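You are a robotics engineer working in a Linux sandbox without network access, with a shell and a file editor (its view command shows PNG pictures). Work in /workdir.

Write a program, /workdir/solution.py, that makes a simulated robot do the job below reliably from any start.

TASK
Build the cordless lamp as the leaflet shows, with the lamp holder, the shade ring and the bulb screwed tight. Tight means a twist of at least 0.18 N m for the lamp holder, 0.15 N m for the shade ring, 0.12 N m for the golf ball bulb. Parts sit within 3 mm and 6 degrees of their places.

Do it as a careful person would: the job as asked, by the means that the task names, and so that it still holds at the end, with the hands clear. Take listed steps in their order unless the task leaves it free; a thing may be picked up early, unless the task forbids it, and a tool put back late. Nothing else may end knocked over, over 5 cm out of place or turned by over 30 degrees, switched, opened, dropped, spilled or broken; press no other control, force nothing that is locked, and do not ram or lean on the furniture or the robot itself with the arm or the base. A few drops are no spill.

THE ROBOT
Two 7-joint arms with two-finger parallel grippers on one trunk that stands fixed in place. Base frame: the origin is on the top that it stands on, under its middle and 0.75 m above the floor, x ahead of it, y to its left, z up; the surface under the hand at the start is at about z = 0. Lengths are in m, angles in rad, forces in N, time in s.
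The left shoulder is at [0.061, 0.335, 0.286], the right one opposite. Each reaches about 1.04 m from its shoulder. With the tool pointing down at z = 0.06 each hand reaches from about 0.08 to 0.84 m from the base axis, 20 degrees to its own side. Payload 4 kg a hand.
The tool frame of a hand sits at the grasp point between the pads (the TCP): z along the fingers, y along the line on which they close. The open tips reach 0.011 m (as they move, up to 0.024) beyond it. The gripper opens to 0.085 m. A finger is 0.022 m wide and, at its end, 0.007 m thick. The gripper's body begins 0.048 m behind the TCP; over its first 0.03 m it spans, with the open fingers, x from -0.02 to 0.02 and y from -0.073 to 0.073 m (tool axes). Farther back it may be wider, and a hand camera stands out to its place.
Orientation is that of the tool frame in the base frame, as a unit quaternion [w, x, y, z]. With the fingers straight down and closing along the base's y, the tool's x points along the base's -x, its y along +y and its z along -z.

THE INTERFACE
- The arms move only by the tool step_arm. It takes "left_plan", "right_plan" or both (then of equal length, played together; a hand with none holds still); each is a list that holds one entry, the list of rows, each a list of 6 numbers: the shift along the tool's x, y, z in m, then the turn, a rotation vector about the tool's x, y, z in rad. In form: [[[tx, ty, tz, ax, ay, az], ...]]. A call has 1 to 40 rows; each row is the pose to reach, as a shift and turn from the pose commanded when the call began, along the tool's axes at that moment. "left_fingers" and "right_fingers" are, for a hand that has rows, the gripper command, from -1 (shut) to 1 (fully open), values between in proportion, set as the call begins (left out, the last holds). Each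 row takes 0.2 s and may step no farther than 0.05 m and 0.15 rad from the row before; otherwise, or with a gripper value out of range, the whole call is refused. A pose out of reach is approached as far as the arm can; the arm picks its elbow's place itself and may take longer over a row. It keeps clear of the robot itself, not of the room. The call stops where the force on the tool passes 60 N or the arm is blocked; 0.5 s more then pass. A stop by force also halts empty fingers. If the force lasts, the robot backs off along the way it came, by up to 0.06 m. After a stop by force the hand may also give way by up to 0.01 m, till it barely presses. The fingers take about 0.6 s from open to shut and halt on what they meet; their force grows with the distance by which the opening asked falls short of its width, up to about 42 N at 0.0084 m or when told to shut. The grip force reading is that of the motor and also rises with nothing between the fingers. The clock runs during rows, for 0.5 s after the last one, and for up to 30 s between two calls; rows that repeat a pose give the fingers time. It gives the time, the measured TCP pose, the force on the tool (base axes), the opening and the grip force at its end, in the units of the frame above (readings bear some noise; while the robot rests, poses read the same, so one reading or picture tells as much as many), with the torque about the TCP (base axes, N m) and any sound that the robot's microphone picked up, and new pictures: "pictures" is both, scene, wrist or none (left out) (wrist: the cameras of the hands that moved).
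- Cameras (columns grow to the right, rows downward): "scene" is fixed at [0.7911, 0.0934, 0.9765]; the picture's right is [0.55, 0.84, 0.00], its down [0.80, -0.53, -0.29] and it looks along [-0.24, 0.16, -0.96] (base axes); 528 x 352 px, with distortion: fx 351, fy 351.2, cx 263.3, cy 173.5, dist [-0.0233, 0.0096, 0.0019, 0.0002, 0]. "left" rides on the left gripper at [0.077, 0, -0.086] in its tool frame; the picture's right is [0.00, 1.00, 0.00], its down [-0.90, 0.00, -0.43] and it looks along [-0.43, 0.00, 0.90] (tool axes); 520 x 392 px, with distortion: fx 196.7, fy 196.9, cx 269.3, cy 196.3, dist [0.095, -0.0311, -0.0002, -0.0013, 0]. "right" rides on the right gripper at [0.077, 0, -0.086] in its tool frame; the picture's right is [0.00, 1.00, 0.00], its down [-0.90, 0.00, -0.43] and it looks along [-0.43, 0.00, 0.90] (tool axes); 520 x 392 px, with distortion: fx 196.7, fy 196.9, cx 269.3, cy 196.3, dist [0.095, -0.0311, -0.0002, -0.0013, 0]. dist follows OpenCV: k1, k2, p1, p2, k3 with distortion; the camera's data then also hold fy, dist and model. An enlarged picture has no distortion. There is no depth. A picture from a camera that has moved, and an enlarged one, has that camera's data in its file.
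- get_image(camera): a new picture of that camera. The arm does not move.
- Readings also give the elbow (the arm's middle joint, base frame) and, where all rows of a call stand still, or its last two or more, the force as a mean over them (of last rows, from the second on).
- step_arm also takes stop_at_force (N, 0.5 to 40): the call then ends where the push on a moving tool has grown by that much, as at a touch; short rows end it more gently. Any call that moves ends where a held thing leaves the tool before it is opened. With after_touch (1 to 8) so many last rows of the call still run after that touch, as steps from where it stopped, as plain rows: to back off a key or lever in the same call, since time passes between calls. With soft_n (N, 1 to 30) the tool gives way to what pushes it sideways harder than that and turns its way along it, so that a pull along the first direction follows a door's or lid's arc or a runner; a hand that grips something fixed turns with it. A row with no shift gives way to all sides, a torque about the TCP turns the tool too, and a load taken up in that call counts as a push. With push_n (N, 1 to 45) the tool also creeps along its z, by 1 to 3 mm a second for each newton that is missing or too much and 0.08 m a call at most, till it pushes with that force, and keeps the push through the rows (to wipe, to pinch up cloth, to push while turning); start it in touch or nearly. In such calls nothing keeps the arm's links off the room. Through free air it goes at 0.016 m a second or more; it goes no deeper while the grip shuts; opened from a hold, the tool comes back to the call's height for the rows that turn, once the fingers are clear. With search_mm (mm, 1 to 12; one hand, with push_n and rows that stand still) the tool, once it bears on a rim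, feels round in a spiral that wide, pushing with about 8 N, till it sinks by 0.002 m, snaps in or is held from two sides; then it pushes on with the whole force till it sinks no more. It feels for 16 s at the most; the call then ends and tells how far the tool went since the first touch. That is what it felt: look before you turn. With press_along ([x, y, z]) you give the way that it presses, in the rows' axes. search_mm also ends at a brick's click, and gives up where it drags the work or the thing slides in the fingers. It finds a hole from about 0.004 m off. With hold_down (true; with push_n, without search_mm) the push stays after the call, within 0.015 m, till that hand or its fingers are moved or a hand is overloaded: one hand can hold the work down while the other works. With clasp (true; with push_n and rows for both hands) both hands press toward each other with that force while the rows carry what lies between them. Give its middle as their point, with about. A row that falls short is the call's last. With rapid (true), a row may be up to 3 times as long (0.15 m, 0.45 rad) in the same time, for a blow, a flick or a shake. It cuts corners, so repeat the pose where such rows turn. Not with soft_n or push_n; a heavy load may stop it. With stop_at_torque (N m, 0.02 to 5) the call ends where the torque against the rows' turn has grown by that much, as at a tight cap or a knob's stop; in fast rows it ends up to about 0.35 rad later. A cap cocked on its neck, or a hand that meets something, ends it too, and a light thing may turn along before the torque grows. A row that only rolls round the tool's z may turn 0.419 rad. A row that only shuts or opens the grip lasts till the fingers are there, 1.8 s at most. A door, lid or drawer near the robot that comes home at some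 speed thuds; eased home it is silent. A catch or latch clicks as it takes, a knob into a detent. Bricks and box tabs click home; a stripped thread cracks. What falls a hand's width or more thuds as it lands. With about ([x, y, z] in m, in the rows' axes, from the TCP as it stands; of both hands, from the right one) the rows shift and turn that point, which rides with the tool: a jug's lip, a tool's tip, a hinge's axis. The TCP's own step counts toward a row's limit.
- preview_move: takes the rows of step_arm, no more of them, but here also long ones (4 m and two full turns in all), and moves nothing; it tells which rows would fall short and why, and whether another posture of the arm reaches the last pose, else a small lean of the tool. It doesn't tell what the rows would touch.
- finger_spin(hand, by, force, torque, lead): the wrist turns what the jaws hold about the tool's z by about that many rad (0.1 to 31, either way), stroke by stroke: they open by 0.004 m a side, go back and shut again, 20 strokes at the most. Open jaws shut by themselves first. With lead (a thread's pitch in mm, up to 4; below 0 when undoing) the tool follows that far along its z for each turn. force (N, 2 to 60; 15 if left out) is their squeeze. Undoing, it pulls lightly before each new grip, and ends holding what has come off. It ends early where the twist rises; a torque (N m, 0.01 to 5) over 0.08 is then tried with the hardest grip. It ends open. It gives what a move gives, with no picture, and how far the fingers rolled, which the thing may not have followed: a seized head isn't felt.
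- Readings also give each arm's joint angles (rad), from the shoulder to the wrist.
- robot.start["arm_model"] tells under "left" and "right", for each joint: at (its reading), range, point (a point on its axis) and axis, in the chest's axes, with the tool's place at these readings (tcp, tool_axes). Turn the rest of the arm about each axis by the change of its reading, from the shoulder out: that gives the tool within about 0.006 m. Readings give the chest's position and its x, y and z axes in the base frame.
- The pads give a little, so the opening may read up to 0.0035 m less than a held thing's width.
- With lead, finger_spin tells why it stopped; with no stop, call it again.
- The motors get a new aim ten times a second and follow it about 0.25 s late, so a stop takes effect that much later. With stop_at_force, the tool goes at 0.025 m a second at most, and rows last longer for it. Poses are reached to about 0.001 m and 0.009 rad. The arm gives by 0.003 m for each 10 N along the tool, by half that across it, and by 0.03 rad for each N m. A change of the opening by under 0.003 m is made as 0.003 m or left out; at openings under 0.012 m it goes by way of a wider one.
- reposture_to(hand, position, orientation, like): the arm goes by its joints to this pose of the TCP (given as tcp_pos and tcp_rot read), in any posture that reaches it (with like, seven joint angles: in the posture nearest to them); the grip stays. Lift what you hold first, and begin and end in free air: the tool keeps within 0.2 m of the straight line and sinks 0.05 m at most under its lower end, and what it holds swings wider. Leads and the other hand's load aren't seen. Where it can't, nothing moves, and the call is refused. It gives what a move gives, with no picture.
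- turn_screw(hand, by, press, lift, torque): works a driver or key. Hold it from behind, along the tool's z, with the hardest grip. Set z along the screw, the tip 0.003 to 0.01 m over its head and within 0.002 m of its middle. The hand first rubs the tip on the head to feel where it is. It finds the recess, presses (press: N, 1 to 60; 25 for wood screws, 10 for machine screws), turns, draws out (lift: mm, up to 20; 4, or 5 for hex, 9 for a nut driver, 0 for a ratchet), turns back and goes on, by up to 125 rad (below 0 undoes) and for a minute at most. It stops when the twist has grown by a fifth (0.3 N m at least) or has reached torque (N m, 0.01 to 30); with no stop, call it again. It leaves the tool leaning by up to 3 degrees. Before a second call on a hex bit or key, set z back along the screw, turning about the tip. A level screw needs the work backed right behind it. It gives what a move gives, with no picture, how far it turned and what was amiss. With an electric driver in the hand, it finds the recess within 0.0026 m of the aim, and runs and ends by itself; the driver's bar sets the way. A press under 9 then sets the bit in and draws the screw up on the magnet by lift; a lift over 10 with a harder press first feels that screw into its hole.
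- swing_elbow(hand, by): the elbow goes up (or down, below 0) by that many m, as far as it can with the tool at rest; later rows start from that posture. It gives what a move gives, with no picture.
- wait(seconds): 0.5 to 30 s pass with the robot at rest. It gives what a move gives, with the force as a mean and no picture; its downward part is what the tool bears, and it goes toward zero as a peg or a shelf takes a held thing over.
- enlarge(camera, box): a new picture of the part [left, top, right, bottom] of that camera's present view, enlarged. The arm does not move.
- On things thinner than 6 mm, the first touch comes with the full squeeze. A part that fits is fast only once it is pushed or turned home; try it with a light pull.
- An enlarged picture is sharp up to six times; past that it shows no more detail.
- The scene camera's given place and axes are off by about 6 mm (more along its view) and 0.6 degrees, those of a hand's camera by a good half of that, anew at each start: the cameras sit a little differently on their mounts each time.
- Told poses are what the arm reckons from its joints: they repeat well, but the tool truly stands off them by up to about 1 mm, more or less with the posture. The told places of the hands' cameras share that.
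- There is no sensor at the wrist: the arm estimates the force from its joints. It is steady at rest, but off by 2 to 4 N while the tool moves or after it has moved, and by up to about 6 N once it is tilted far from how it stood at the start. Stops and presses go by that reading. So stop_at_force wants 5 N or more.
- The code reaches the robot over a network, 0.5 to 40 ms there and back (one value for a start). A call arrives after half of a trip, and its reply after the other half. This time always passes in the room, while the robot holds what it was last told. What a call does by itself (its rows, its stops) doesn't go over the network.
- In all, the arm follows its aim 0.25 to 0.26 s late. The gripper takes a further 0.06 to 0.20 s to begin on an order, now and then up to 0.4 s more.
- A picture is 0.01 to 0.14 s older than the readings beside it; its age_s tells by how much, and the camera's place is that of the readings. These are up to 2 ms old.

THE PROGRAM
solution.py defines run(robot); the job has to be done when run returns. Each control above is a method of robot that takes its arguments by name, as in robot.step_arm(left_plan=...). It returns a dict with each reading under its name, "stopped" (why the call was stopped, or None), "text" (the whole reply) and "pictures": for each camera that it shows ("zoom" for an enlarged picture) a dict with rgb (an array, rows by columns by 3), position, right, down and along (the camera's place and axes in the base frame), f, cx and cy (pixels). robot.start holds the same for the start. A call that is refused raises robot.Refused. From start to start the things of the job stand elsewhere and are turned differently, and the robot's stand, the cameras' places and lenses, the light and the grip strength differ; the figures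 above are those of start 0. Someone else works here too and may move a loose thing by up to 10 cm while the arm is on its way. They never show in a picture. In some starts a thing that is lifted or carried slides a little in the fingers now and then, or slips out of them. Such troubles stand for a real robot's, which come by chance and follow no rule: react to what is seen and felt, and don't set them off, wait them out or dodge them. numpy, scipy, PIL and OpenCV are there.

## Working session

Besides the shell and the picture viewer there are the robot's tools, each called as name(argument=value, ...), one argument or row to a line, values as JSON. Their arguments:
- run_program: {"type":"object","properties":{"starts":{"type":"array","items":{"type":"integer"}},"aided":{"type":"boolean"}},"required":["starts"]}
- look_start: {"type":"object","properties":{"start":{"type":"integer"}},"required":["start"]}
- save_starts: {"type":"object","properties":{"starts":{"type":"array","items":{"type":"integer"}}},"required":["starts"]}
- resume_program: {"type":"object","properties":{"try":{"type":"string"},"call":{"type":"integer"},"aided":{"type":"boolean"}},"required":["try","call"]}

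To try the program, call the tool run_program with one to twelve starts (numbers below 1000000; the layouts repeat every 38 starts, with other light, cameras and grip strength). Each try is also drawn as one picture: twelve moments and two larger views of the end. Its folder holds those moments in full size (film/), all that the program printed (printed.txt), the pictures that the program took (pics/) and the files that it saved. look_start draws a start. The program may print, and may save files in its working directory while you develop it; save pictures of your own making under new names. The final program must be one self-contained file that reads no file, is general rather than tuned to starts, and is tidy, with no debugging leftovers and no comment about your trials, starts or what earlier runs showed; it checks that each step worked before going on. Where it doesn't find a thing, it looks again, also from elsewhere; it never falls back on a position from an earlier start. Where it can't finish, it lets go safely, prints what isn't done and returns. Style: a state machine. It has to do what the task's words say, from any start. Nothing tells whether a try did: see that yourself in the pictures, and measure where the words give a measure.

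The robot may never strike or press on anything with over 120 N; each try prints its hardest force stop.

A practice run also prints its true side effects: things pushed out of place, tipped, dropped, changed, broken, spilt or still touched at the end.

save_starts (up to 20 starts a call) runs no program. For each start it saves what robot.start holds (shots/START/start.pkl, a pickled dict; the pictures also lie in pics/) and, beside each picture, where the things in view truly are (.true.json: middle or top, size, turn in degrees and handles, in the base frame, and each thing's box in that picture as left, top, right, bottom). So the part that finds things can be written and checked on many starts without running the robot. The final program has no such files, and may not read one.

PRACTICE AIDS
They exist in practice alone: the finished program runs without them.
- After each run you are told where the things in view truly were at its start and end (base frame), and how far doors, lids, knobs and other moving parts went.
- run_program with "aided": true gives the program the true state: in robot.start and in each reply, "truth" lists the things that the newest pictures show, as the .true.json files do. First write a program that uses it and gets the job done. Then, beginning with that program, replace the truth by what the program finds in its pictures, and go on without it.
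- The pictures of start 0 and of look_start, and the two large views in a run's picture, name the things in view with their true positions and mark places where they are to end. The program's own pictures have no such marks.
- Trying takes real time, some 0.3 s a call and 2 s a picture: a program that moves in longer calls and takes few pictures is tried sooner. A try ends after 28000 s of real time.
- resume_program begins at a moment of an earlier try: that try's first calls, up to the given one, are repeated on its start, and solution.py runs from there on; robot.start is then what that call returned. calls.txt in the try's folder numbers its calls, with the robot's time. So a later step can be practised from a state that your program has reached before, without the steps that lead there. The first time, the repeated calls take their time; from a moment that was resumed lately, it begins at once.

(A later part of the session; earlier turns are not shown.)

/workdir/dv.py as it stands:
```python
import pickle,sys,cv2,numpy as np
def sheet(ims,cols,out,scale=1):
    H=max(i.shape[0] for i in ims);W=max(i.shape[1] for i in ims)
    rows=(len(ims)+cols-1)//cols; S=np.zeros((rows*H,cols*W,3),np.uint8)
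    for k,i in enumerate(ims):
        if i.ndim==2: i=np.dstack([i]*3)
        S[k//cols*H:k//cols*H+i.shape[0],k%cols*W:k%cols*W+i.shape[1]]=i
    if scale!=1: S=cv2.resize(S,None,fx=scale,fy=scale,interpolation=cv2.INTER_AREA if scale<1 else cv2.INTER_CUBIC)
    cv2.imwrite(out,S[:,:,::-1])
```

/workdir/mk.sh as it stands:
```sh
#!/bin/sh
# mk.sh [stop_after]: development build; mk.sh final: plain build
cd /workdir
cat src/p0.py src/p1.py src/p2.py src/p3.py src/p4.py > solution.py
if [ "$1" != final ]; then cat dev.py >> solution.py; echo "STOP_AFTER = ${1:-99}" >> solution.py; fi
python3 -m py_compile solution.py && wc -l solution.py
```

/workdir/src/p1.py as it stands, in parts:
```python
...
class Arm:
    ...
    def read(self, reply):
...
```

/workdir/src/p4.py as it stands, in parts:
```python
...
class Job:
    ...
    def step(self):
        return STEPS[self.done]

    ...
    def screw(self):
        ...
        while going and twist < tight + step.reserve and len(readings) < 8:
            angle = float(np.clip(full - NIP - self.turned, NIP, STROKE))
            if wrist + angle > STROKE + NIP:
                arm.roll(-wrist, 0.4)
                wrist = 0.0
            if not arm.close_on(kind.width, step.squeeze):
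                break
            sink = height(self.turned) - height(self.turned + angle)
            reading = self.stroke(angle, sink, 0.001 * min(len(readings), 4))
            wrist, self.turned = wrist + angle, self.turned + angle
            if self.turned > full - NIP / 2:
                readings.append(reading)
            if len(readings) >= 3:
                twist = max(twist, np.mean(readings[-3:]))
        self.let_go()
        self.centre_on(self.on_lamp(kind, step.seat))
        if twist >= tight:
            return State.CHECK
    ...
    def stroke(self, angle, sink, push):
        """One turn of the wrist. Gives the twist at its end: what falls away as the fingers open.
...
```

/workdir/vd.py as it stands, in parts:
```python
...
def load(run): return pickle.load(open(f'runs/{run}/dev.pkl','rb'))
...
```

```bash
cd /workdir && cat dev.py; cat vd.py | head -60; cat ex.sh lg.sh
```

```text
# ======== development harness (never part of the final program)
import pickle, time, traceback, copy
np.set_printoptions(precision=3, suppress=True, linewidth=220)
LOGF = None
TRUTH = {}
T0 = time.time()
NOW = [0.0, 0, 0]
NAMES = {'foot collar':'foot collar','large ball':'large crystal ball','medium ball':'medium crystal ball','small ball':'small crystal ball','spacer':'spacer','neck sleeve':'neck sleeve','lamp holder':'lamp holder','shade ring':'shade ring','bulb':'golf ball bulb','shade':'drum shade','lamp base':'lamp base','rod tip':'lamp base',"holder's top":'lamp holder'}
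def log(*a):
    print(f'[{NOW[0]:6.1f} r{time.time()-T0:5.0f} c{NOW[1]}]', *a, file=LOGF, flush=True)
def mm(v): return np.round(np.asarray(v)*1000,1)
class Spy:
    def __init__(s, robot): s.r = robot; s.start = robot.start; s.Refused = robot.Refused
    def __getattr__(s, name):
        f = getattr(s.r, name)
        def call(**k):
            r = f(**k); NOW[1] += 1
            if 'time_s' in r: NOW[0] = r['time_s']
            if r.get('pictures'): NOW[2] += 1; TRUTH['now'] = r.get('truth') or []
            if name not in ('get_image', 'enlarge'):
                side = k.get('hand') or ('left' if 'left_plan' in k else 'right')
                rows = k.get(side + '_plan', [[]])[0]
                odd = [l for l in r['text'].split('\n') if any(w in l for w in ('reach', 'sound', 'thud', 'click', 'crack', 'short'))]
                log('    ', name[:5], len(rows), {a[-7:]: round(b, 3) for a, b in k.items() if isinstance(b, (int, float))}, 'p', mm(r[side+'_tcp_pos']), 'F', np.round(r[side+'_contact_force'],1), 'Mz', r[side+'_moment'][2], 'w', round(r[side+'_grip_width']*1000,1), r[side+'_grasp_force'], 'q', np.round(r[side+'_joint angles'],1), r['stopped'] or '', *odd)
            return r
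        return call
def versus(t):
    c = [x for x in TRUTH.get('now', []) if x['name'] == NAMES.get(t.kind.name)]
    if not c: return 'at %s' % mm(t.middle)
    x = min(c, key=lambda x: np.linalg.norm(t.middle - x['centre']))
    return 'at %s err %s tilt %.1f/%s' % (mm(t.middle), mm(t.middle - x['centre']), math.degrees(angle_between(t.axis, UP)), x.get('tilt'))
def shot(view, things, tag):
    im = view.rgb.copy()
    for t in things:
        if t.kind.name == 'peg':
            cv2.circle(im, tuple(view.project(t.middle).round().astype(int).tolist()), int(t.kind.radius / view.pixel_size(t.middle)), (0, 255, 255), 1); continue
        P, n, w = edges_of(t, view)
        for u, ww in zip(view.project(P), w): cv2.circle(im, tuple(int(round(v)) for v in u), 0, (255, 0, 0) if ww > .6 else (0, 0, 255), -1)
        u = view.project(t.middle); cv2.putText(im, f'{t.kind.name[:9]} {t.score:.2f}', (int(np.clip(u[0]-30, 0, 400)), int(np.clip(u[1]-t.kind.radius/view.pixel_size(t.middle)-4, 26, 380))), 0, 0.45, (255, 255, 0), 1)
    cv2.putText(im, f'{NOW[1]} {tag}', (3, 12), 0, 0.45, (0, 255, 255), 1)
    cv2.imwrite(f'o{NOW[1]:04d}_{tag}.jpg', im[..., ::-1], [cv2.IMWRITE_JPEG_QUALITY, 88])
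REC = []
def wrapf(name, after):
    f = globals()[name]
    def g(*a, **k):
        r = f(*a, **k); after(r, *a, **k); return r
    globals()[name] = g
def wrapm(cls, name, before=None, after=None):
    f = getattr(cls, name)
    def g(self, *a, **k):
        if before: before(self, *a, **k)
        r = f(self, *a, **k)
        if after: after(self, r, *a, **k)
        return r
    setattr(cls, name, g)
def plain(t): return (t.kind.name, t.pose.p, t.pose.R, t.score, t.kind.radius)
def keepview(view, tag, **more):
    REC.append(dict(call=NOW[1], tag=tag, frame=(view.frame.p, view.frame.R), truth=TRUTH.get('now'), f=view.focal, c=view.centre, png=cv2.imencode('.jpg', view.rgb, [cv2.IMWRITE_JPEG_QUALITY, 97, cv2.IMWRITE_JPEG_SAMPLING_FACTOR, cv2.IMWRITE_JPEG_SAMPLING_FACTOR_444])[1], **more))
DEPTH = [0]
_rec = recognise
def recognise(view, kinds, known=(), toppled=False):
    DEPTH[0] += 1; r = _rec(view, kinds, known, toppled); DEPTH[0] -= 1
    for t in r: log('  saw', t.kind.name, round(t.score, 2), versus(t))
    shot(view, r + (clutter(view, list(known) + r, toppled) if len(kinds) != 1 or kinds[0] is not BASE else []), 'scan'); keepview(view, 'scan', known=[plain(t) for t in known], found=[plain(t) for t in r], kinds=[k.name for k in kinds]); return r
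_ident = identify
def identify(view, *a):
    top = not DEPTH[0]; DEPTH[0] += 1; r = _ident(view, *a); DEPTH[0] -= 1
    if top:
        b = sorted(r, key=lambda t: -t.score); log('  EXAM', [(t.kind.name, round(t.score, 2)) for t in b[:3]], b and versus(b[0])); shot(view, b[:1], 'exam'); keepview(view, 'exam', pixel=a[1], kinds=[k.name for k in a[2]], found=[plain(t) for t in b])
    return r
def _bf(r, guesses, view, *a, **k):
    if not DEPTH[0]:
        log('  fit', r.kind.name, round(r.score, 2), 'moved', mm(r.middle - guesses[0].middle), versus(r)); shot(view, [r], 'fit'); keepview(view, 'fit', guess=plain(guesses[0]), found=[plain(r)], args=a)
wrapf('best_fit', _bf)
wrapf('mount_error', lambda r, s: log('  MOUNT', len(s), r and (mm(r[0].p), mm(rotvec(r[0].R)), 'axis', mm(r[1]))))
def describe(g): return 'none' if not g else 'merit %.2f head %.0f tilt %.0f open %.0f p %s' % (g.merit, math.degrees(bearing(g.pose.R[:, 0])), math.degrees(math.asin(np.clip(g.pose.R[2, 0], -1, 1))), g.opening * 1000, mm(g.pose.p))
wrapm(Planner, 'grasp', after=lambda s, r, *a: log('  grasp', describe(r)))
wrapm(Job, 'travel', after=lambda s, r, goal, *a, **k: r or log('  TRAVEL FAILED', goal and mm(goal.p)))
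wrapm(Job, 'inspect', after=lambda s, r: log('  held', r, s.held and (mm(s.held.pose.p), s.held.axis)))
wrapm(Job, 'stroke', after=lambda s, r, *a: log('  TWIST %.2f' % r, 'at %.2f' % (s.turned + a[0]), np.round(a, 4)))
wrapf('darkest_dot', lambda r, v, b: log('  DOT %.2f %.0f' % (r[0], math.degrees(bearing(r[1]))), [x['yaw'] for x in TRUTH['now'] if x['name'] == 'lamp base']))
wrapf('spoked', lambda r, s, v: log('  SPOKE %.0f' % (math.degrees(bearing(r.pose.R[:, 0])) % 120), [x['yaw'] % 120 for x in TRUTH['now'] if x['name'] == 'drum shade']))
def snapshot(job):
    d = {k: v for k, v in job.__dict__.items() if k in ('axis', 'dot', 'done', 'toppled', 'width', 'turned')}
    d.update(width=job.arm.gauge, side=job.arm.side, err=(job.arm.mount_error.p, job.arm.mount_error.R), mount=(job.arm.mount.p, job.arm.mount.R), loose=[plain(t) for t in job.loose], target=job.target and plain(job.target), held=job.held and plain(job.held), q=job.arm.q, pose=(job.arm.pose.p, job.arm.pose.R),
             labels=cv2.imencode('.png', job.terrain.labels)[1], scanned=cv2.imencode('.png', job.terrain.scanned.astype(np.uint8))[1])
    return d
SNAP = []
def entering(name):
    def f(job):
        log('STATE', name, STEPS[min(job.done, len(STEPS) - 1)].kind.name, job.done); SNAP.append(dict(snapshot(job), state=name, call=NOW[1]))
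        if job.done >= STOP_AFTER and name not in ('finish', 'give_up'): raise StopIteration
    return f
for _s in State:
    if _s is not State.END: wrapm(Job, _s.name.lower(), before=entering(_s.name.lower()))
def run(robot):
    global LOGF
    LOGF = open('log.txt', 'w')
    if 'left' not in robot.start['pictures']:
        robot.wait(seconds=1); robot.start.update(robot.wait(seconds=1)); robot.start['pictures'] = {c: robot.get_image(camera=c)['pictures'][c] for c in ('left', 'right')}
    job = Job(Spy(robot))
    try: job.run()
    except StopIteration: pass
    except Exception: log(traceback.format_exc()); print(traceback.format_exc()[-600:])
    pickle.dump(dict(rec=REC, snap=SNAP, start={k: v for k, v in robot.start.items() if k != 'pictures'}), open('dev.pkl', 'wb'))
    print('done', job.done, 'sim', NOW[0], 'real', round(time.time() - T0), 'again', {f'{d}:{s.name}': n for (d, s), n in job.visits.items() if n > 1 or s.name in ('RECOVER', 'SET_DOWN')})
exec(''.join(open(f'src/p{i}.py').read() for i in range(5)))
from dv import *
import json,glob,time
np.set_printoptions(precision=2,suppress=True,linewidth=200)
KINDS={'foot collar':COLLAR,'large crystal ball':LARGE_BALL,'medium crystal ball':MEDIUM_BALL,'small crystal ball':SMALL_BALL,'spacer':SPACER,'neck sleeve':SLEEVE,'lamp holder':HOLDER,'shade ring':RING,'golf ball bulb':BULB,'drum shade':SHADE,'lamp base':BASE}
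def told(pic): return Pose(np.array(pic['position']),np.column_stack([pic['right'],pic['down'],pic['along']]))
def mk(pic): return View(pic,told(pic))
def draw(view,things,k=1,im=None):
    im=cv2.resize(view.rgb,None,fx=k,fy=k,interpolation=cv2.INTER_CUBIC) if im is None else im
    for t in things:
        P,n,w=edges_of(t,view)
        for u,ww in zip(view.project(P),w):
            cv2.circle(im,tuple(int(round(v)) for v in (u+.5)*k-.5),1 if k>1 else 0,(255,0,0) if ww>.6 else (0,0,255),-1)
        u=view.project(t.middle)*k
        cv2.putText(im,f'{t.kind.name[:9]} {t.score:.2f}',(int(np.clip(u[0]-30,0,im.shape[1]-110)),int(np.clip(u[1]-t.kind.radius/view.pixel_size(t.middle)*k-4,12,im.shape[0]))),0,0.45,(255,255,0),1)
    return im
import pickle,sys
BYNAME={k.name:k for k in [*KINDS.values(),ROD_TIP,HOLDER_TOP,ROD,TOUCH_DOT]}
def thing(p):
    if p is None: return None
    k=BYNAME.get(p[0]) or tube('peg',p[4]*2000,24); return Thing(k,Pose(p[1],p[2]),p[3])
def load(run): return pickle.load(open(f'runs/{run}/dev.pkl','rb'))
def restore(D,i):
    class R: pass
    r=R(); r.start=dict(D['start']); r.start['pictures']=pickle.load(open('shots/0/start.pkl','rb'))['pictures']
    j=Job(r); s=D['snap'][i]
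    j.axis,j.dot,j.done=s['axis'],s['dot'],s['done']; j.arm=j.arms[s['side']=='right']; a=j.arm
    a.mount_error=Pose(*s['err']); a.mount=Pose(*s['mount']); a.q=s['q']; a.pose=a.aim=Pose(*s['pose'])
    j.loose=[thing(p) for p in s['loose']]; j.held=j.taken=thing(s['held']); a.gauge=a.width=s.get('width',0); o=j.arms[s['side']!='right']; o.pose=Pose(o.chain.shoulder*[1,1.17,1]+[.19,0,.16],np.eye(3))
    if s['target']: j.target=next((t for t in j.loose if np.allclose(t.pose.p,s['target'][1])),thing(s['target']))
    j.terrain.labels=cv2.imdecode(s['labels'],0); j.terrain.scanned=cv2.imdecode(s['scanned'],0)>0; j.terrain.rebuild()
    return j
def review(r):
    rgb=cv2.imdecode(r['png'],1); return View(dict(rgb=rgb,f=r['f'][0],fy=r['f'][1],cx=r['c'][0],cy=r['c'][1]),Pose(*r['frame']))
def mapim(j,extra=()):
    t=j.terrain
    im=np.array([[0,0,0],[200,150,90],[60,160,80],[120,120,200]],np.uint8)[t.labels]; im[~t.scanned]//=2; im[t.layers[0][1]<0]=(90,0,0); im[t.layers[2][1]<0]=(255,255,0)
    im=cv2.resize(im,None,fx=2,fy=2,interpolation=0)
    for x,y,a,b,top in j.planner().tubes:
        c=(np.array([x,y])-t.CORNER)/t.CELL*2; cv2.circle(im,(int(c[1]),int(c[0])),int(b/t.CELL*2),(255,255,255),1)
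    ys,xs=np.nonzero(t.table); return np.ascontiguousarray(im[max(ys.min()*2-60,0):ys.max()*2+60,max(xs.min()*2-60,0):xs.max()*2+60][::-1,::-1])
def ov(run,out='v/a.png',lo=0,hi=9999,tag='',cols=4,scale=1.0):
    fs=[f for f in sorted(glob.glob(f'runs/{run}/o*{tag}.jpg')) if lo<=int(f.split('/o')[-1][:4])<=hi]
    sheet([cv2.imread(f)[...,::-1] for f in fs],cols,out,scale)
def pic(run,name):
    d=json.load(open(f'runs/{run}/pics/{name}.json')); d=d.get('camera',d); d['rgb']=cv2.imread(f'runs/{run}/pics/{name}.png')[...,::-1].copy(); return d
#!/bin/sh
grep -v "     " runs/$1/log.txt | grep -E "STATE|EXAM|grasp m|FAILED|fit " | sed 's/np.float64//g' | awk "/STATE/{s=(\$0~/$2/)&&(\$0!~/calibrate|check|screw|find_lamp/)} s" | cut -c16-170 | uniq
#!/bin/sh
# lg.sh run from to
awk "/$2/,/$3/" /workdir/runs/$1/log.txt | sed 's/ q \[[^]]*\]//; s/  */ /g; s/ r *[0-9]* c/ c/; s/step_ //; s/(left hand): //; s/(right hand): //; s/stopped in row/STOP/' | cut -c1-${4:-150}
```

```bash
cd /workdir && grep -n "class Arm" -A 175 solution.py
```

```text
187:class Arm:
188-    """One arm: keeps the last readings and the commanded pose, and turns poses into rows."""
189-
190-    def __init__(self, robot, side):
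191-        self.robot, self.side = robot, side
192-        self.chain = Chain(robot.start, side)
193-        self.read(robot.start)
194-        self.aim = self.pose
195-        picture = robot.start["pictures"][side]
196-        self.lens = View(picture, camera_frame(picture))
197-        self.mount = self.pose.inverse @ self.lens.frame
198-        self.mount_error = spun(0.0)
199-        heading = math.copysign(0.3, self.chain.shoulder[1])
200-        self.folded = Pose(level(self.chain.shoulder, 0.45) + 0.2 * turn(UP * heading)[:, 0], tool_axes(heading))
201-        self.gauge = 0.0  # the width of what the fingers last closed on
202-
203-    def read(self, reply):
204-        side = self.side
205-        w, x, y, z = reply[side + "_tcp_rot"]
206-        self.pose = Pose(np.array(reply[side + "_tcp_pos"]), Rotation.from_quat([x, y, z, w]).as_matrix())
207-        self.q = np.array(reply[side + "_joint angles"])
208-        self.width = reply[side + "_grip_width"]
209-        self.squeeze = reply[side + "_grasp_force"]
210-        self.force = np.array(reply[side + "_contact_force"])
211-        self.moment = np.array(reply[side + "_moment"])
212-        self.text = reply["text"]
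213-        self.stopped = reply["stopped"]
214-
215-    def step(self, poses, width=None, **options):
216-        """One call through the given poses, a row each. True if it ran to its end."""
217-        rows = [[*map(float, self.aim.to_local(pose.p)), *map(float, rotvec(self.aim.R.T @ pose.R))]
218-                for pose in poses]
219-        return self.send(rows, poses[-1], width, **options)
220-
221-    def send(self, rows, end, width=None, **options):
222-        options[self.side + "_plan"] = [rows]
223-        if width is not None:
224-            options[self.side + "_fingers"] = float(np.clip(2 * width / FULL_OPEN - 1, -1, 1))
225-        self.read(self.robot.step_arm(pictures="none", **options))
226-        done = not self.stopped and "out of reach" not in self.text
227-        self.aim = end if done else self.pose
228-        return done
229-
230-    def follow(self, poses, stride=0.045, settle=0, **options):
231-        """Goes through the poses on straight legs. True if it got there."""
232-        rows, last = [], self.aim
233-        for pose in poses:
234-            count = max(np.linalg.norm(pose.p - last.p) / stride,
235-                        np.linalg.norm(rotvec(last.R.T @ pose.R)) / 0.14)
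236-            count = max(1, math.ceil(count - 1e-6))
237-            rows += [last.toward(pose, (i + 1) / count) for i in range(count)]
238-            last = pose
239-        rows += [last] * settle
240-        while rows:
241-            count = 1
242-            while count < min(len(rows), 40) and np.linalg.norm(rotvec(self.aim.R.T @ rows[count].R)) < 2.8:
243-                count += 1
244-            if not self.step(rows[:count], **options):
245-                return False
246-            rows = rows[count:]
247-        return True
248-
249-    def grip(self, width, rows=3):
250-        return self.step([self.aim] * rows, width)
251-
252-    def close_on(self, width, squeeze):
253-        """Grips something so wide by asking for an opening that is less by squeeze. True if it is there."""
254-        self.gauge = width
255-        self.grip(max(width - squeeze, 0.0), 4)
256-        return self.gripping()
257-
258-    def gripping(self):
259-        return max(self.gauge - 0.0042, 0.0003) < self.width < self.gauge + 0.004
260-
261-    def feel_to(self, goal, stride):
262-        """Goes to a pose, so far each row, unless it touches something. True if it got there."""
263-        return self.follow([goal], stride, stop_at_force=7)
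264-
265-    def straighten(self, slack=0.1):
266-        """Brings the elbow back up if it has drifted aside by more than slack."""
267-        q, margin = self.chain.solve([self.pose])
268-        elbows = self.chain.forward(np.vstack([q, self.q]))[2][:, 3]
269-        if margin[0] > 0 and np.linalg.norm(elbows[0] - elbows[1]) > slack:
270-            self.read(self.robot.swing_elbow(hand=self.side, by=0.3))
271-            self.aim = self.pose
272-
273-    def roll(self, angle, stride, advance=0.0):
274-        """Turns the tool about its z while it advances along it. True if it ran to its end."""
275-        count = math.ceil(abs(angle) / stride)
276-        rows = [[0.0, 0.0, float(advance * share), 0.0, 0.0, float(angle * share)]
277-                for share in np.arange(1, count + 1) / count]
278-        return self.send(rows, self.aim @ Pose(UP * advance, turn(UP * angle)))
279-
280-    def look(self, point=None, half=0.0):
281-        """A picture of the hand's camera; with a point, enlarged to show so much round it."""
282-        if point is None:
283-            picture = self.robot.get_image(camera=self.side)["pictures"][self.side]
284-        else:
285-            lens = self.lens
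286-            point = lens.frame.to_base((self.pose @ self.mount @ self.mount_error).to_local(point))
287-            extent = np.clip(half / lens.pixel_size(point) / lens.size[1], 1 / 12, 0.49) * lens.size
288-            middle = np.clip(lens.project(point), extent, lens.size - extent)
289-            box = np.r_[middle - extent, middle + extent].round().astype(int).tolist()
290-            picture = self.robot.enlarge(camera=self.side, box=box)["pictures"]["zoom"]
291-        told = camera_frame(picture)
292-        self.pose = told @ self.mount.inverse
293-        return View(picture, told @ self.mount_error)
294-
295-
296-# ------------------------------------------------------------------- parts
297-
298-def circle(radius, height, count=48):
299-    """Points of a circle round a part's axis; radius and height in mm."""
300-    angles = np.arange(count) * 2 * math.pi / count
301-    return np.stack([radius * np.cos(angles), radius * np.sin(angles), np.full(count, height)], 1) / 1000
302-
303-
304-@dataclass(frozen=True)
305-class Piece:
306-    """A convex solid of revolution, in mm.
307-
308-    profile: (radius, height) pairs; outline: how far its silhouette can be trusted;
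309-    creases: (radius, height, outward and upward part of the face's normal, trust).
310-    """
311-    profile: tuple
312-    outline: float
313-    creases: tuple = ()
314-
315-    @cached_property
316-    def cloud(self):
317-        return np.vstack([circle(r, h) for r, h in self.profile])
318-
319-
320-@dataclass(frozen=True, eq=False)
321-class Kind:
322-    """A kind of part. Lengths in m; heights count from its lower end."""
323-    name: str
324-    pieces: tuple
325-    width: float = 0.0     # where the pads take it
326-    waist: float = 0.0     # the best height for the pads' middle
327-    ledge: float = 0.0     # the pads have to reach down to here
328-    tones: tuple = ()      # ranges of its dim and its middling brightness, relative to the table's
329-    two_way: bool = False  # fits either way up
330-    contrast: float = 1.0  # how well its edges show from afar
331-
332-    @cached_property
333-    def height(self):
334-        return max(h for piece in self.pieces for _, h in piece.profile) / 1000
335-
336-    @cached_property
337-    def radius(self):
338-        return max(r for piece in self.pieces for r, _ in piece.profile) / 1000
339-
340-    @cached_property
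341-    def cloud(self):
342-        return np.vstack([piece.cloud[::3] for piece in self.pieces])
343-
344-
345-def both_ends(height, *creases):
346-    """Creases (radius, depth under the end face, trust) at the upper and the lower end."""
347-    return tuple((r, height * (1 + way) / 2 - way * sunk, 0, way, trust)
348-                 for way in (1, -1) for r, sunk, trust in creases)
349-
350-
351-def ball(name, diameter, height):
352-    radius, half = diameter / 2, height / 2
353-    steps = np.linspace(-1, 1, 21) * math.asin(half / radius)
354-    profile = tuple((radius * math.cos(a), half + radius * math.sin(a)) for a in steps)
355-    return Kind(name, (Piece(profile, 1.0, both_ends(height, (5.75, 0.5, 1.0))),),
356-                diameter / 1000, half / 1000, half / 1000 - 0.004, ((0.8, 1.2), (1.05, 1.32)), True)
357-
358-
359-def tube(name, diameter, height):
360-    radius = diameter / 2
361-    profile = ((radius - 0.7, 0), (radius, 0.7), (radius, height - 0.7), (radius - 0.7, height))
362-    ends = both_ends(height, (radius - 0.7, 0, 0.5), (radius, 0.7, 0.7), (6.7, 0, 0.7), (5.75, 1, 1.0))
```

```bash
cd /workdir && for d in runs/026_* runs/023_*; do echo -n "${d#runs/}: "; awk '/STATE screw/{printf " | "} /TWIST/{for(i=1;i<=NF;i++) if($i=="TWIST"){a=$(i+4); gsub(/\[/,"",a); if (a+0<0.3 || 0) printf "%s ", $(i+1)}}' $d/log.txt; echo; done; ./lg.sh 026_start42 'STATE screw shade ring' 'STATE check' 140 | tail -32
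```

```text
026_start108:  | 0.07 0.15 0.29 0.32 0.43 0.43  | 0.04 0.15 0.19 0.35  | 0.17 0.30 0.22 
026_start41:  | 0.07 0.12 0.29 0.44 0.50  | 0.05 0.31 0.37  | 0.19 0.24 0.17 
026_start42:  | 0.08 0.17 0.29 0.20 0.36 0.37 0.37 0.37  | 0.14 0.30 0.19  | 0.16 0.25 0.49 
026_start45:  | 0.11 0.15 0.28 0.42 0.46 0.46  | 0.00 0.27 0.33  | 0.21 0.22 0.39 
026_start48:  | 0.06 0.14 0.28 0.40 0.46 0.35  | 0.07 0.23 0.29 0.25  | 0.18 0.29 0.34 
026_start49:  | 0.14 0.18 0.33 0.14 0.43 0.50 0.41  | 0.14 0.27 0.34  | 0.36 0.29 0.34 
026_start50:  | 0.08 0.13 0.29 0.33 0.45 0.43  | 0.12 0.29 0.37  | 0.18 0.17 0.29 
026_start51:  | 0.08 0.18 0.19 0.29 0.41 0.26 0.44 0.33  | 0.07 0.07 0.21 0.16 0.21 0.25  | 0.29 0.38 0.25 
026_start52:  | 0.16 0.22 0.32 0.40 0.24 0.29 0.24 0.36  | 0.10 0.17 0.17 0.20 0.17 0.18 0.19 0.25  | 0.31 0.27 0.19 
026_start53:  | 0.09 0.17 0.34 0.42 0.44  | 0.03 0.22 0.34 0.31  | 0.20 0.20 0.33 
026_start57:  | 0.15 0.30 0.29 0.36 0.41 0.34 0.41 0.44  | 0.07 0.34 0.27  | 0.11 0.23 0.28 
026_start74:  | 0.07 -0.09 0.31 0.41 0.36 0.39 0.39 0.27  | 0.09 0.13 0.32 0.37  | 0.10 0.46 0.37 
023_start11:  | 0.08 0.18 0.31 0.46 0.48  | 0.08 0.22 0.33  | 0.14 0.24 0.39 
023_start20:  | 0.09 0.07 0.34 0.44 0.53  | -0.01 0.18 0.30 0.42  | 0.28 0.35 0.28 
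023_start22:  | 0.08 0.19 0.31 0.38 0.41 0.34 0.49  | 0.09 0.38 0.34  | 0.22 0.39 0.33 
023_start23:  | 0.04 0.14 0.31 0.41 0.32 0.39 0.52  | 0.04 0.36 0.35  | 0.17 0.31 0.47 
023_start24:  | 0.10 0.21 0.30 0.40 0.37 0.38 0.33 0.51  | 0.03 0.33 0.22 0.28  | 0.26 0.08 0.25 
023_start25:  | 0.04 0.19 0.30 0.25 0.47 0.35 0.35 0.48  | -0.03 0.29 0.15 0.23  | 0.08 0.21 0.28 
023_start26:  | 0.02 0.06 0.33 0.48 0.54  | 0.09 0.24 0.28  | 0.18 0.21 0.38 
023_start27:  | 0.11 0.31 0.28 0.34 0.48 0.31 0.39  | 0.11 0.27 0.33  | 0.19 0.41 0.42 
023_start28:  | 0.12 0.19 0.30 0.43 0.42 0.43  | 0.20 0.25 0.41  | 0.18 0.29 0.32 
023_start29:  | 0.10 0.16 0.20 0.24 0.30 0.27 0.26 0.28  | 0.05 0.17 0.18 0.23 0.23  | 0.17 0.28 0.35 
023_start30:  | 0.06 0.08 0.28 0.41 0.51  | -0.03 0.14 0.25 0.30  | 0.17 0.28 0.37 
023_start31:  | -0.02 0.14 0.27 0.27 0.39 0.41 0.49  | 0.11 0.28 0.36  | 0.18 0.32 0.34 
[ 786.6 c412] 4 {'fingers': -0.294} p [ 493.2 -402.2 282.8] F [-0.9 2. -0.4] Mz 0.21 w 39.6 18.9 
[ 789.7 c413] 8 {} p [ 493.3 -401.8 281.4] F [-1.1 -3.6 0.4] Mz -0.08 w 39.6 18.0 
[ 791.0 c414] 3 {'fingers': 0.129} p [ 493.7 -402.2 281.5] F [ 0.8 -0.9 0.5] Mz 0.1 w 48.0 0.0 
[ 791.0 c414] TWIST -0.18 at 12.80 [3.2 0.001 0. ]
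[ 794.0 c415] 8 {} p [ 492.9 -402.8 281.4] F [-0.6 0.2 -0.3] Mz 0.06 w 48.0 0.0 
[ 795.5 c416] 4 {'fingers': -0.294} p [ 493.2 -402.8 281.3] F [-0.5 -0.6 -0.2] Mz 0.09 w 39.6 18.5 
[ 798.4 c417] 8 {} p [ 493.8 -401.6 280.3] F [-1.4 -1.1 0.6] Mz 0.09 w 39.6 18.6 
[ 799.8 c418] 3 {'fingers': 0.129} p [ 493.2 -402.6 280.7] F [0.7 0.5 0.5] Mz 0.12 w 48.0 0.1 
[ 799.8 c418] TWIST -0.03 at 16.00 [3.2 0.001 0. ]
[ 802.6 c419] 8 {} p [ 493.7 -402.9 280.8] F [-0.7 0.2 -0.6] Mz 0.09 w 48.0 0.0 
[ 804.4 c420] 4 {'fingers': -0.294} p [ 493. -402.5 280.6] F [ 1. -0.3 -0.4] Mz 0.13 w 40.0 18.2 
[ 806.9 c421] 7 {} p [ 493.1 -402. 279.6] F [-2. -1.4 -0.4] Mz -0.04 w 40.0 18.2 
[ 808.2 c422] 3 {'fingers': 0.129} p [ 493.1 -402. 279.6] F [0.2 0.2 0.3] Mz 0.11 w 48.8 0.0 
[ 808.2 c422] TWIST -0.15 at 18.60 [2.6 0.001 0. ]
[ 809.9 c423] 4 {'fingers': -0.294} p [ 492.8 -402.2 279.7] F [-1.5 1.8 0.6] Mz 0.16 w 40.0 19.1 
[ 811.0 c424] 3 {} p [ 492.9 -402.2 279.6] F [-2.5 2. -0.1] Mz 0.2 w 40.0 18.9 
[ 812.4 c425] 3 {'fingers': 0.129} p [ 493.1 -402.5 279.6] F [-0.6 1.2 0.3] Mz 0.06 w 48.8 0.1 
[ 812.4 c425] TWIST 0.14 at 18.85 [0.25 0. 0. ]
[ 814.1 c426] 4 {'fingers': -0.294} p [ 492.9 -402.5 279.7] F [-1.3 1. 0.3] Mz 0.03 w 40.0 19.2 
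[ 815.2 c427] 3 {} p [ 493. -402.3 279.4] F [-0.5 0.1 2.9] Mz 0.34 w 39.6 19.3 
[ 816.6 c428] 3 {'fingers': 0.129} p [ 492.9 -402.2 278.4] F [ 0. 0.6 -0.6] Mz 0.04 w 48.0 0.1 
[ 817.3 c429] 1 {} p [ 492.8 -402.1 279.4] F [-0.5 0.4 -0.4] Mz -0.01 w 48.0 0.2 
[ 817.3 c429] TWIST 0.30 at 19.10 [0.25 0. 0.001]
[ 819.0 c430] 4 {'fingers': -0.294} p [ 492.8 -402.1 279.5] F [-0.5 0.4 -0.1] Mz 0.0 w 39.6 18.6 
[ 820.1 c431] 3 {} p [ 492.8 -402.1 279.1] F [ 1.1 -0.3 3.9] Mz 0.27 w 39.6 18.3 
[ 821.9 c432] 3 {'fingers': 0.129} p [ 492.7 -402. 279. ] F [1.6 0.1 0. ] Mz 0.08 w 48.0 0.0 
[ 822.6 c433] 1 {} p [ 492.7 -402. 279. ] F [ 0.8 -0.3 -0.7] Mz 0.11 w 48.0 0.1 
[ 822.6 c433] TWIST 0.19 at 19.35 [0.25 0. 0.002]
[ 823.8 c434] 3 {'fingers': 0.129} p [ 493.6 -402.4 279.4] F [ 1. -0.4 -0.5] Mz 0.11 w 48.0 0.0 
[ 825.2 c435] 4 {} p [ 493.2 -403.1 319.9] F [ 0.3 0.8 -0.8] Mz -0.05 w 48.0 0.0 
[ 825.2 c436] fit shade ring 0.74 moved [-0.5 1. 0.1] at [ 492.9 -401.8 260.3] err [-0.1 0.2 0.3] tilt 0.0/0
[ 825.2 c436] STATE check shade ring 9
```

```bash
cd /workdir && cat > t59.py <<'E'
# grip strength, twist readings and end angles of the threads (aided dev runs)
import pickle,glob,sys,re,numpy as np
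def m(x,p): return (x+p/2)%p-p/2
rows=[]
for run in [r for p in sys.argv[1:] for r in sorted(glob.glob(f'runs/{p}_*'))]:
    D=pickle.load(open(run+'/dev.pkl','rb')); marks={}
    for s in D['snap']: marks.setdefault((s['state'],s['done']),s['call'])
    def yaws(key,names):
        for r in D['rec']:
            y={t['name']:t['yaw'] for t in r['truth'] or [] if 'yaw' in t}
            if key in marks and marks[key]<r['call']<marks[key]+12 and set(names)<=set(y): return y[names[0]]-y[names[1]]
        return np.nan
    ang=[m(yaws(('screw',d),n)-yaws(('check',d),n)-o,360) for d,n,o in ((7,('lamp holder','lamp base'),0),(9,('shade ring','lamp holder'),0),(10,('golf ball bulb','lamp holder'),180))]
    sh=[m(yaws(k,('drum shade','lamp base')),120) for k in (('screw',9),('check',9),('check',10))]
    txt=open(run+'/log.txt').read(); out=[]; G=[]
    for name in ('lamp holder','shade ring','bulb'):
        part=''.join(re.findall(r'STATE screw '+name+r'(.*?)(?=STATE)',txt,re.S))
        g=[float(x) for x in re.findall(r' w [\d.]+ ([\d.]+) q',part)]; G.append(np.percentile(g,85) if g else 0)
        tw=[a for a,b in re.findall(r'TWIST (\S+) at \S+ \[ *(\S+)',part) if float(b)<0.3]
        out.append(' '.join(t.replace('0.','.') for t in tw[-4:])+f'({len(tw)})')
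    rows.append((G[0],run[5:].ljust(13)+' grip %2.0f %2.0f %2.0f'%tuple(G)+' ang %3.0f %3.0f %3.0f'%tuple(ang)+' shade %+2.0f %+2.0f %+2.0f '%tuple(sh)+' | '.join(o.ljust(19) for o in out)))
for _,r in sorted(rows): print(r)
E
python3 t59.py 023 026
```

```text
023_start29   grip 18 18 19 ang  42   7   0 shade +5 +3 -6 .30 .27 .26 .28(8)  | .17 .18 .23 .23(5)  | .17 .28 .35(3)     
026_start52   grip 19 19 20 ang  43   7   0 shade +6 +3 -2 .24 .29 .24 .36(8)  | .17 .18 .19 .25(8)  | .31 .27 .19(3)     
026_start42   grip 19 19 20 ang  46   8   0 shade +2 -1 -8 .36 .37 .37 .37(8)  | .14 .30 .19(3)      | .16 .25 .49(3)     
026_start51   grip 19 19 20 ang  47   9   0 shade +4 +2 -2 .41 .26 .44 .33(8)  | .21 .16 .21 .25(6)  | .29 .38 .25(3)     
026_start48   grip 20 21 18 ang  47   8   0 shade +4 -1 -2 .28 .40 .46 .35(6)  | .07 .23 .29 .25(4)  | .18 .29 .34(3)     
023_start27   grip 22 21 19 ang  46   8   0 shade +5 +2 -3 .34 .48 .31 .39(7)  | .11 .27 .33(3)      | .19 .41 .42(3)     
023_start30   grip 23 23 18 ang  51   8   0 shade +4 +4 +2 .08 .28 .41 .51(5)  | -.03 .14 .25 .30(4) | .17 .28 .37(3)     
026_start50   grip 24 24 16 ang  50   9  -1 shade +5 +1 +0 .29 .33 .45 .43(6)  | .12 .29 .37(3)      | .18 .17 .29(3)     
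026_start57   grip 25 25 16 ang  46   8   0 shade +6 +1 +0 .41 .34 .41 .44(8)  | .07 .34 .27(3)      | .11 .23 .28(3)     
026_start74   grip 26 26 17 ang  48   9   0 shade +5 +0 -1 .36 .39 .39 .27(8)  | .09 .13 .32 .37(4)  | .10 .46 .37(3)     
026_start45   grip 26 26 17 ang  47   9   0 shade +4 -2 -3 .28 .42 .46 .46(6)  | .00 .27 .33(3)      | .21 .22 .39(3)     
023_start25   grip 26 27 18 ang  45   8   0 shade +5 +0 -1 .47 .35 .35 .48(8)  | -.03 .29 .15 .23(4) | .08 .21 .28(3)     
023_start24   grip 28 29 19 ang  49   9  -1 shade +4 -2 -2 .37 .38 .33 .51(8)  | .03 .33 .22 .28(4)  | .26 .08 .25(3)     
023_start31   grip 29 29 19 ang  47   8  -1 shade +7 +1 +0 .27 .39 .41 .49(7)  | .11 .28 .36(3)      | .18 .32 .34(3)     
023_start23   grip 29 30 20 ang  55   9   0 shade +5 +4 +3 .41 .32 .39 .52(7)  | .04 .36 .35(3)      | .17 .31 .47(3)     
026_start41   grip 30 32 21 ang  48   8   1 shade +5 +1 +0 .12 .29 .44 .50(5)  | .05 .31 .37(3)      | .19 .24 .17(3)     
023_start22   grip 31 31 20 ang  49   8   0 shade +5 -1 -1 .38 .41 .34 .49(7)  | .09 .38 .34(3)      | .22 .39 .33(3)     
026_start49   grip 32 34 22 ang  52   9   0 shade +3 +0 -1 .14 .43 .50 .41(7)  | .14 .27 .34(3)      | .36 .29 .34(3)     
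026_start53   grip 32 32 18 ang  48   9  -1 shade +4 -4 -5 .17 .34 .42 .44(5)  | .03 .22 .34 .31(4)  | .20 .20 .33(3)     
023_start26   grip 32 33 26 ang  50   8   0 shade +4 +3 +2 .06 .33 .48 .54(5)  | .09 .24 .28(3)      | .18 .21 .38(3)     
026_start108  grip 37 34 22 ang  62  10   0 shade +4 -4 -6 .29 .32 .43 .43(6)  | .04 .15 .19 .35(4)  | .17 .30 .22(3)     
023_start28   grip 37 34 19 ang  49   9   0 shade +5 +1 +0 .30 .43 .42 .43(6)  | .20 .25 .41(3)      | .18 .29 .32(3)     
023_start20   grip 37 37 20 ang  50  10   0 shade +3 -4 -5 .07 .34 .44 .53(5)  | -.01 .18 .30 .42(4) | .28 .35 .28(3)     
023_start11   grip 39 38 25 ang  51   9   2 shade +5 +1 -1 .18 .31 .46 .48(5)  | .08 .22 .33(3)      | .14 .24 .39(3)     
```

```bash
cd /workdir && cat ed.py && python3 - <<'E'
s=open('src/p4.py').read()
old="""            reading = self.stroke(angle, sink, 0.001 * min(len(readings), 4))
"""
new="""            # Ring and bulb get a push only if they need it: twisted hard, they take holder and shade along.
            push = 0.001 * np.clip(len(readings) - (0 if step.reserve else 3), 0, 4)
            reading = self.stroke(angle, sink, push)
"""
assert s.count(old)==1
open('src/p4.py','w').write(s.replace(old,new))
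E
./mk.sh
```

```text
def sub(path,*pairs):
    s=open(f'/workdir/src/{path}.py').read()
    for a,b in zip(pairs[::2],pairs[1::2]):
        assert s.count(a)==1,(s.count(a),a)
        s=s.replace(a,b)
    open(f'/workdir/src/{path}.py','w').write(s)
def between(path,a,b,new):
    s=open(f'/workdir/src/{path}.py').read()
    i=s.index(a); j=s.index(b,i+1) if b else len(s)
    open(f'/workdir/src/{path}.py','w').write(s[:i]+new+s[j:])
1952 solution.py
```

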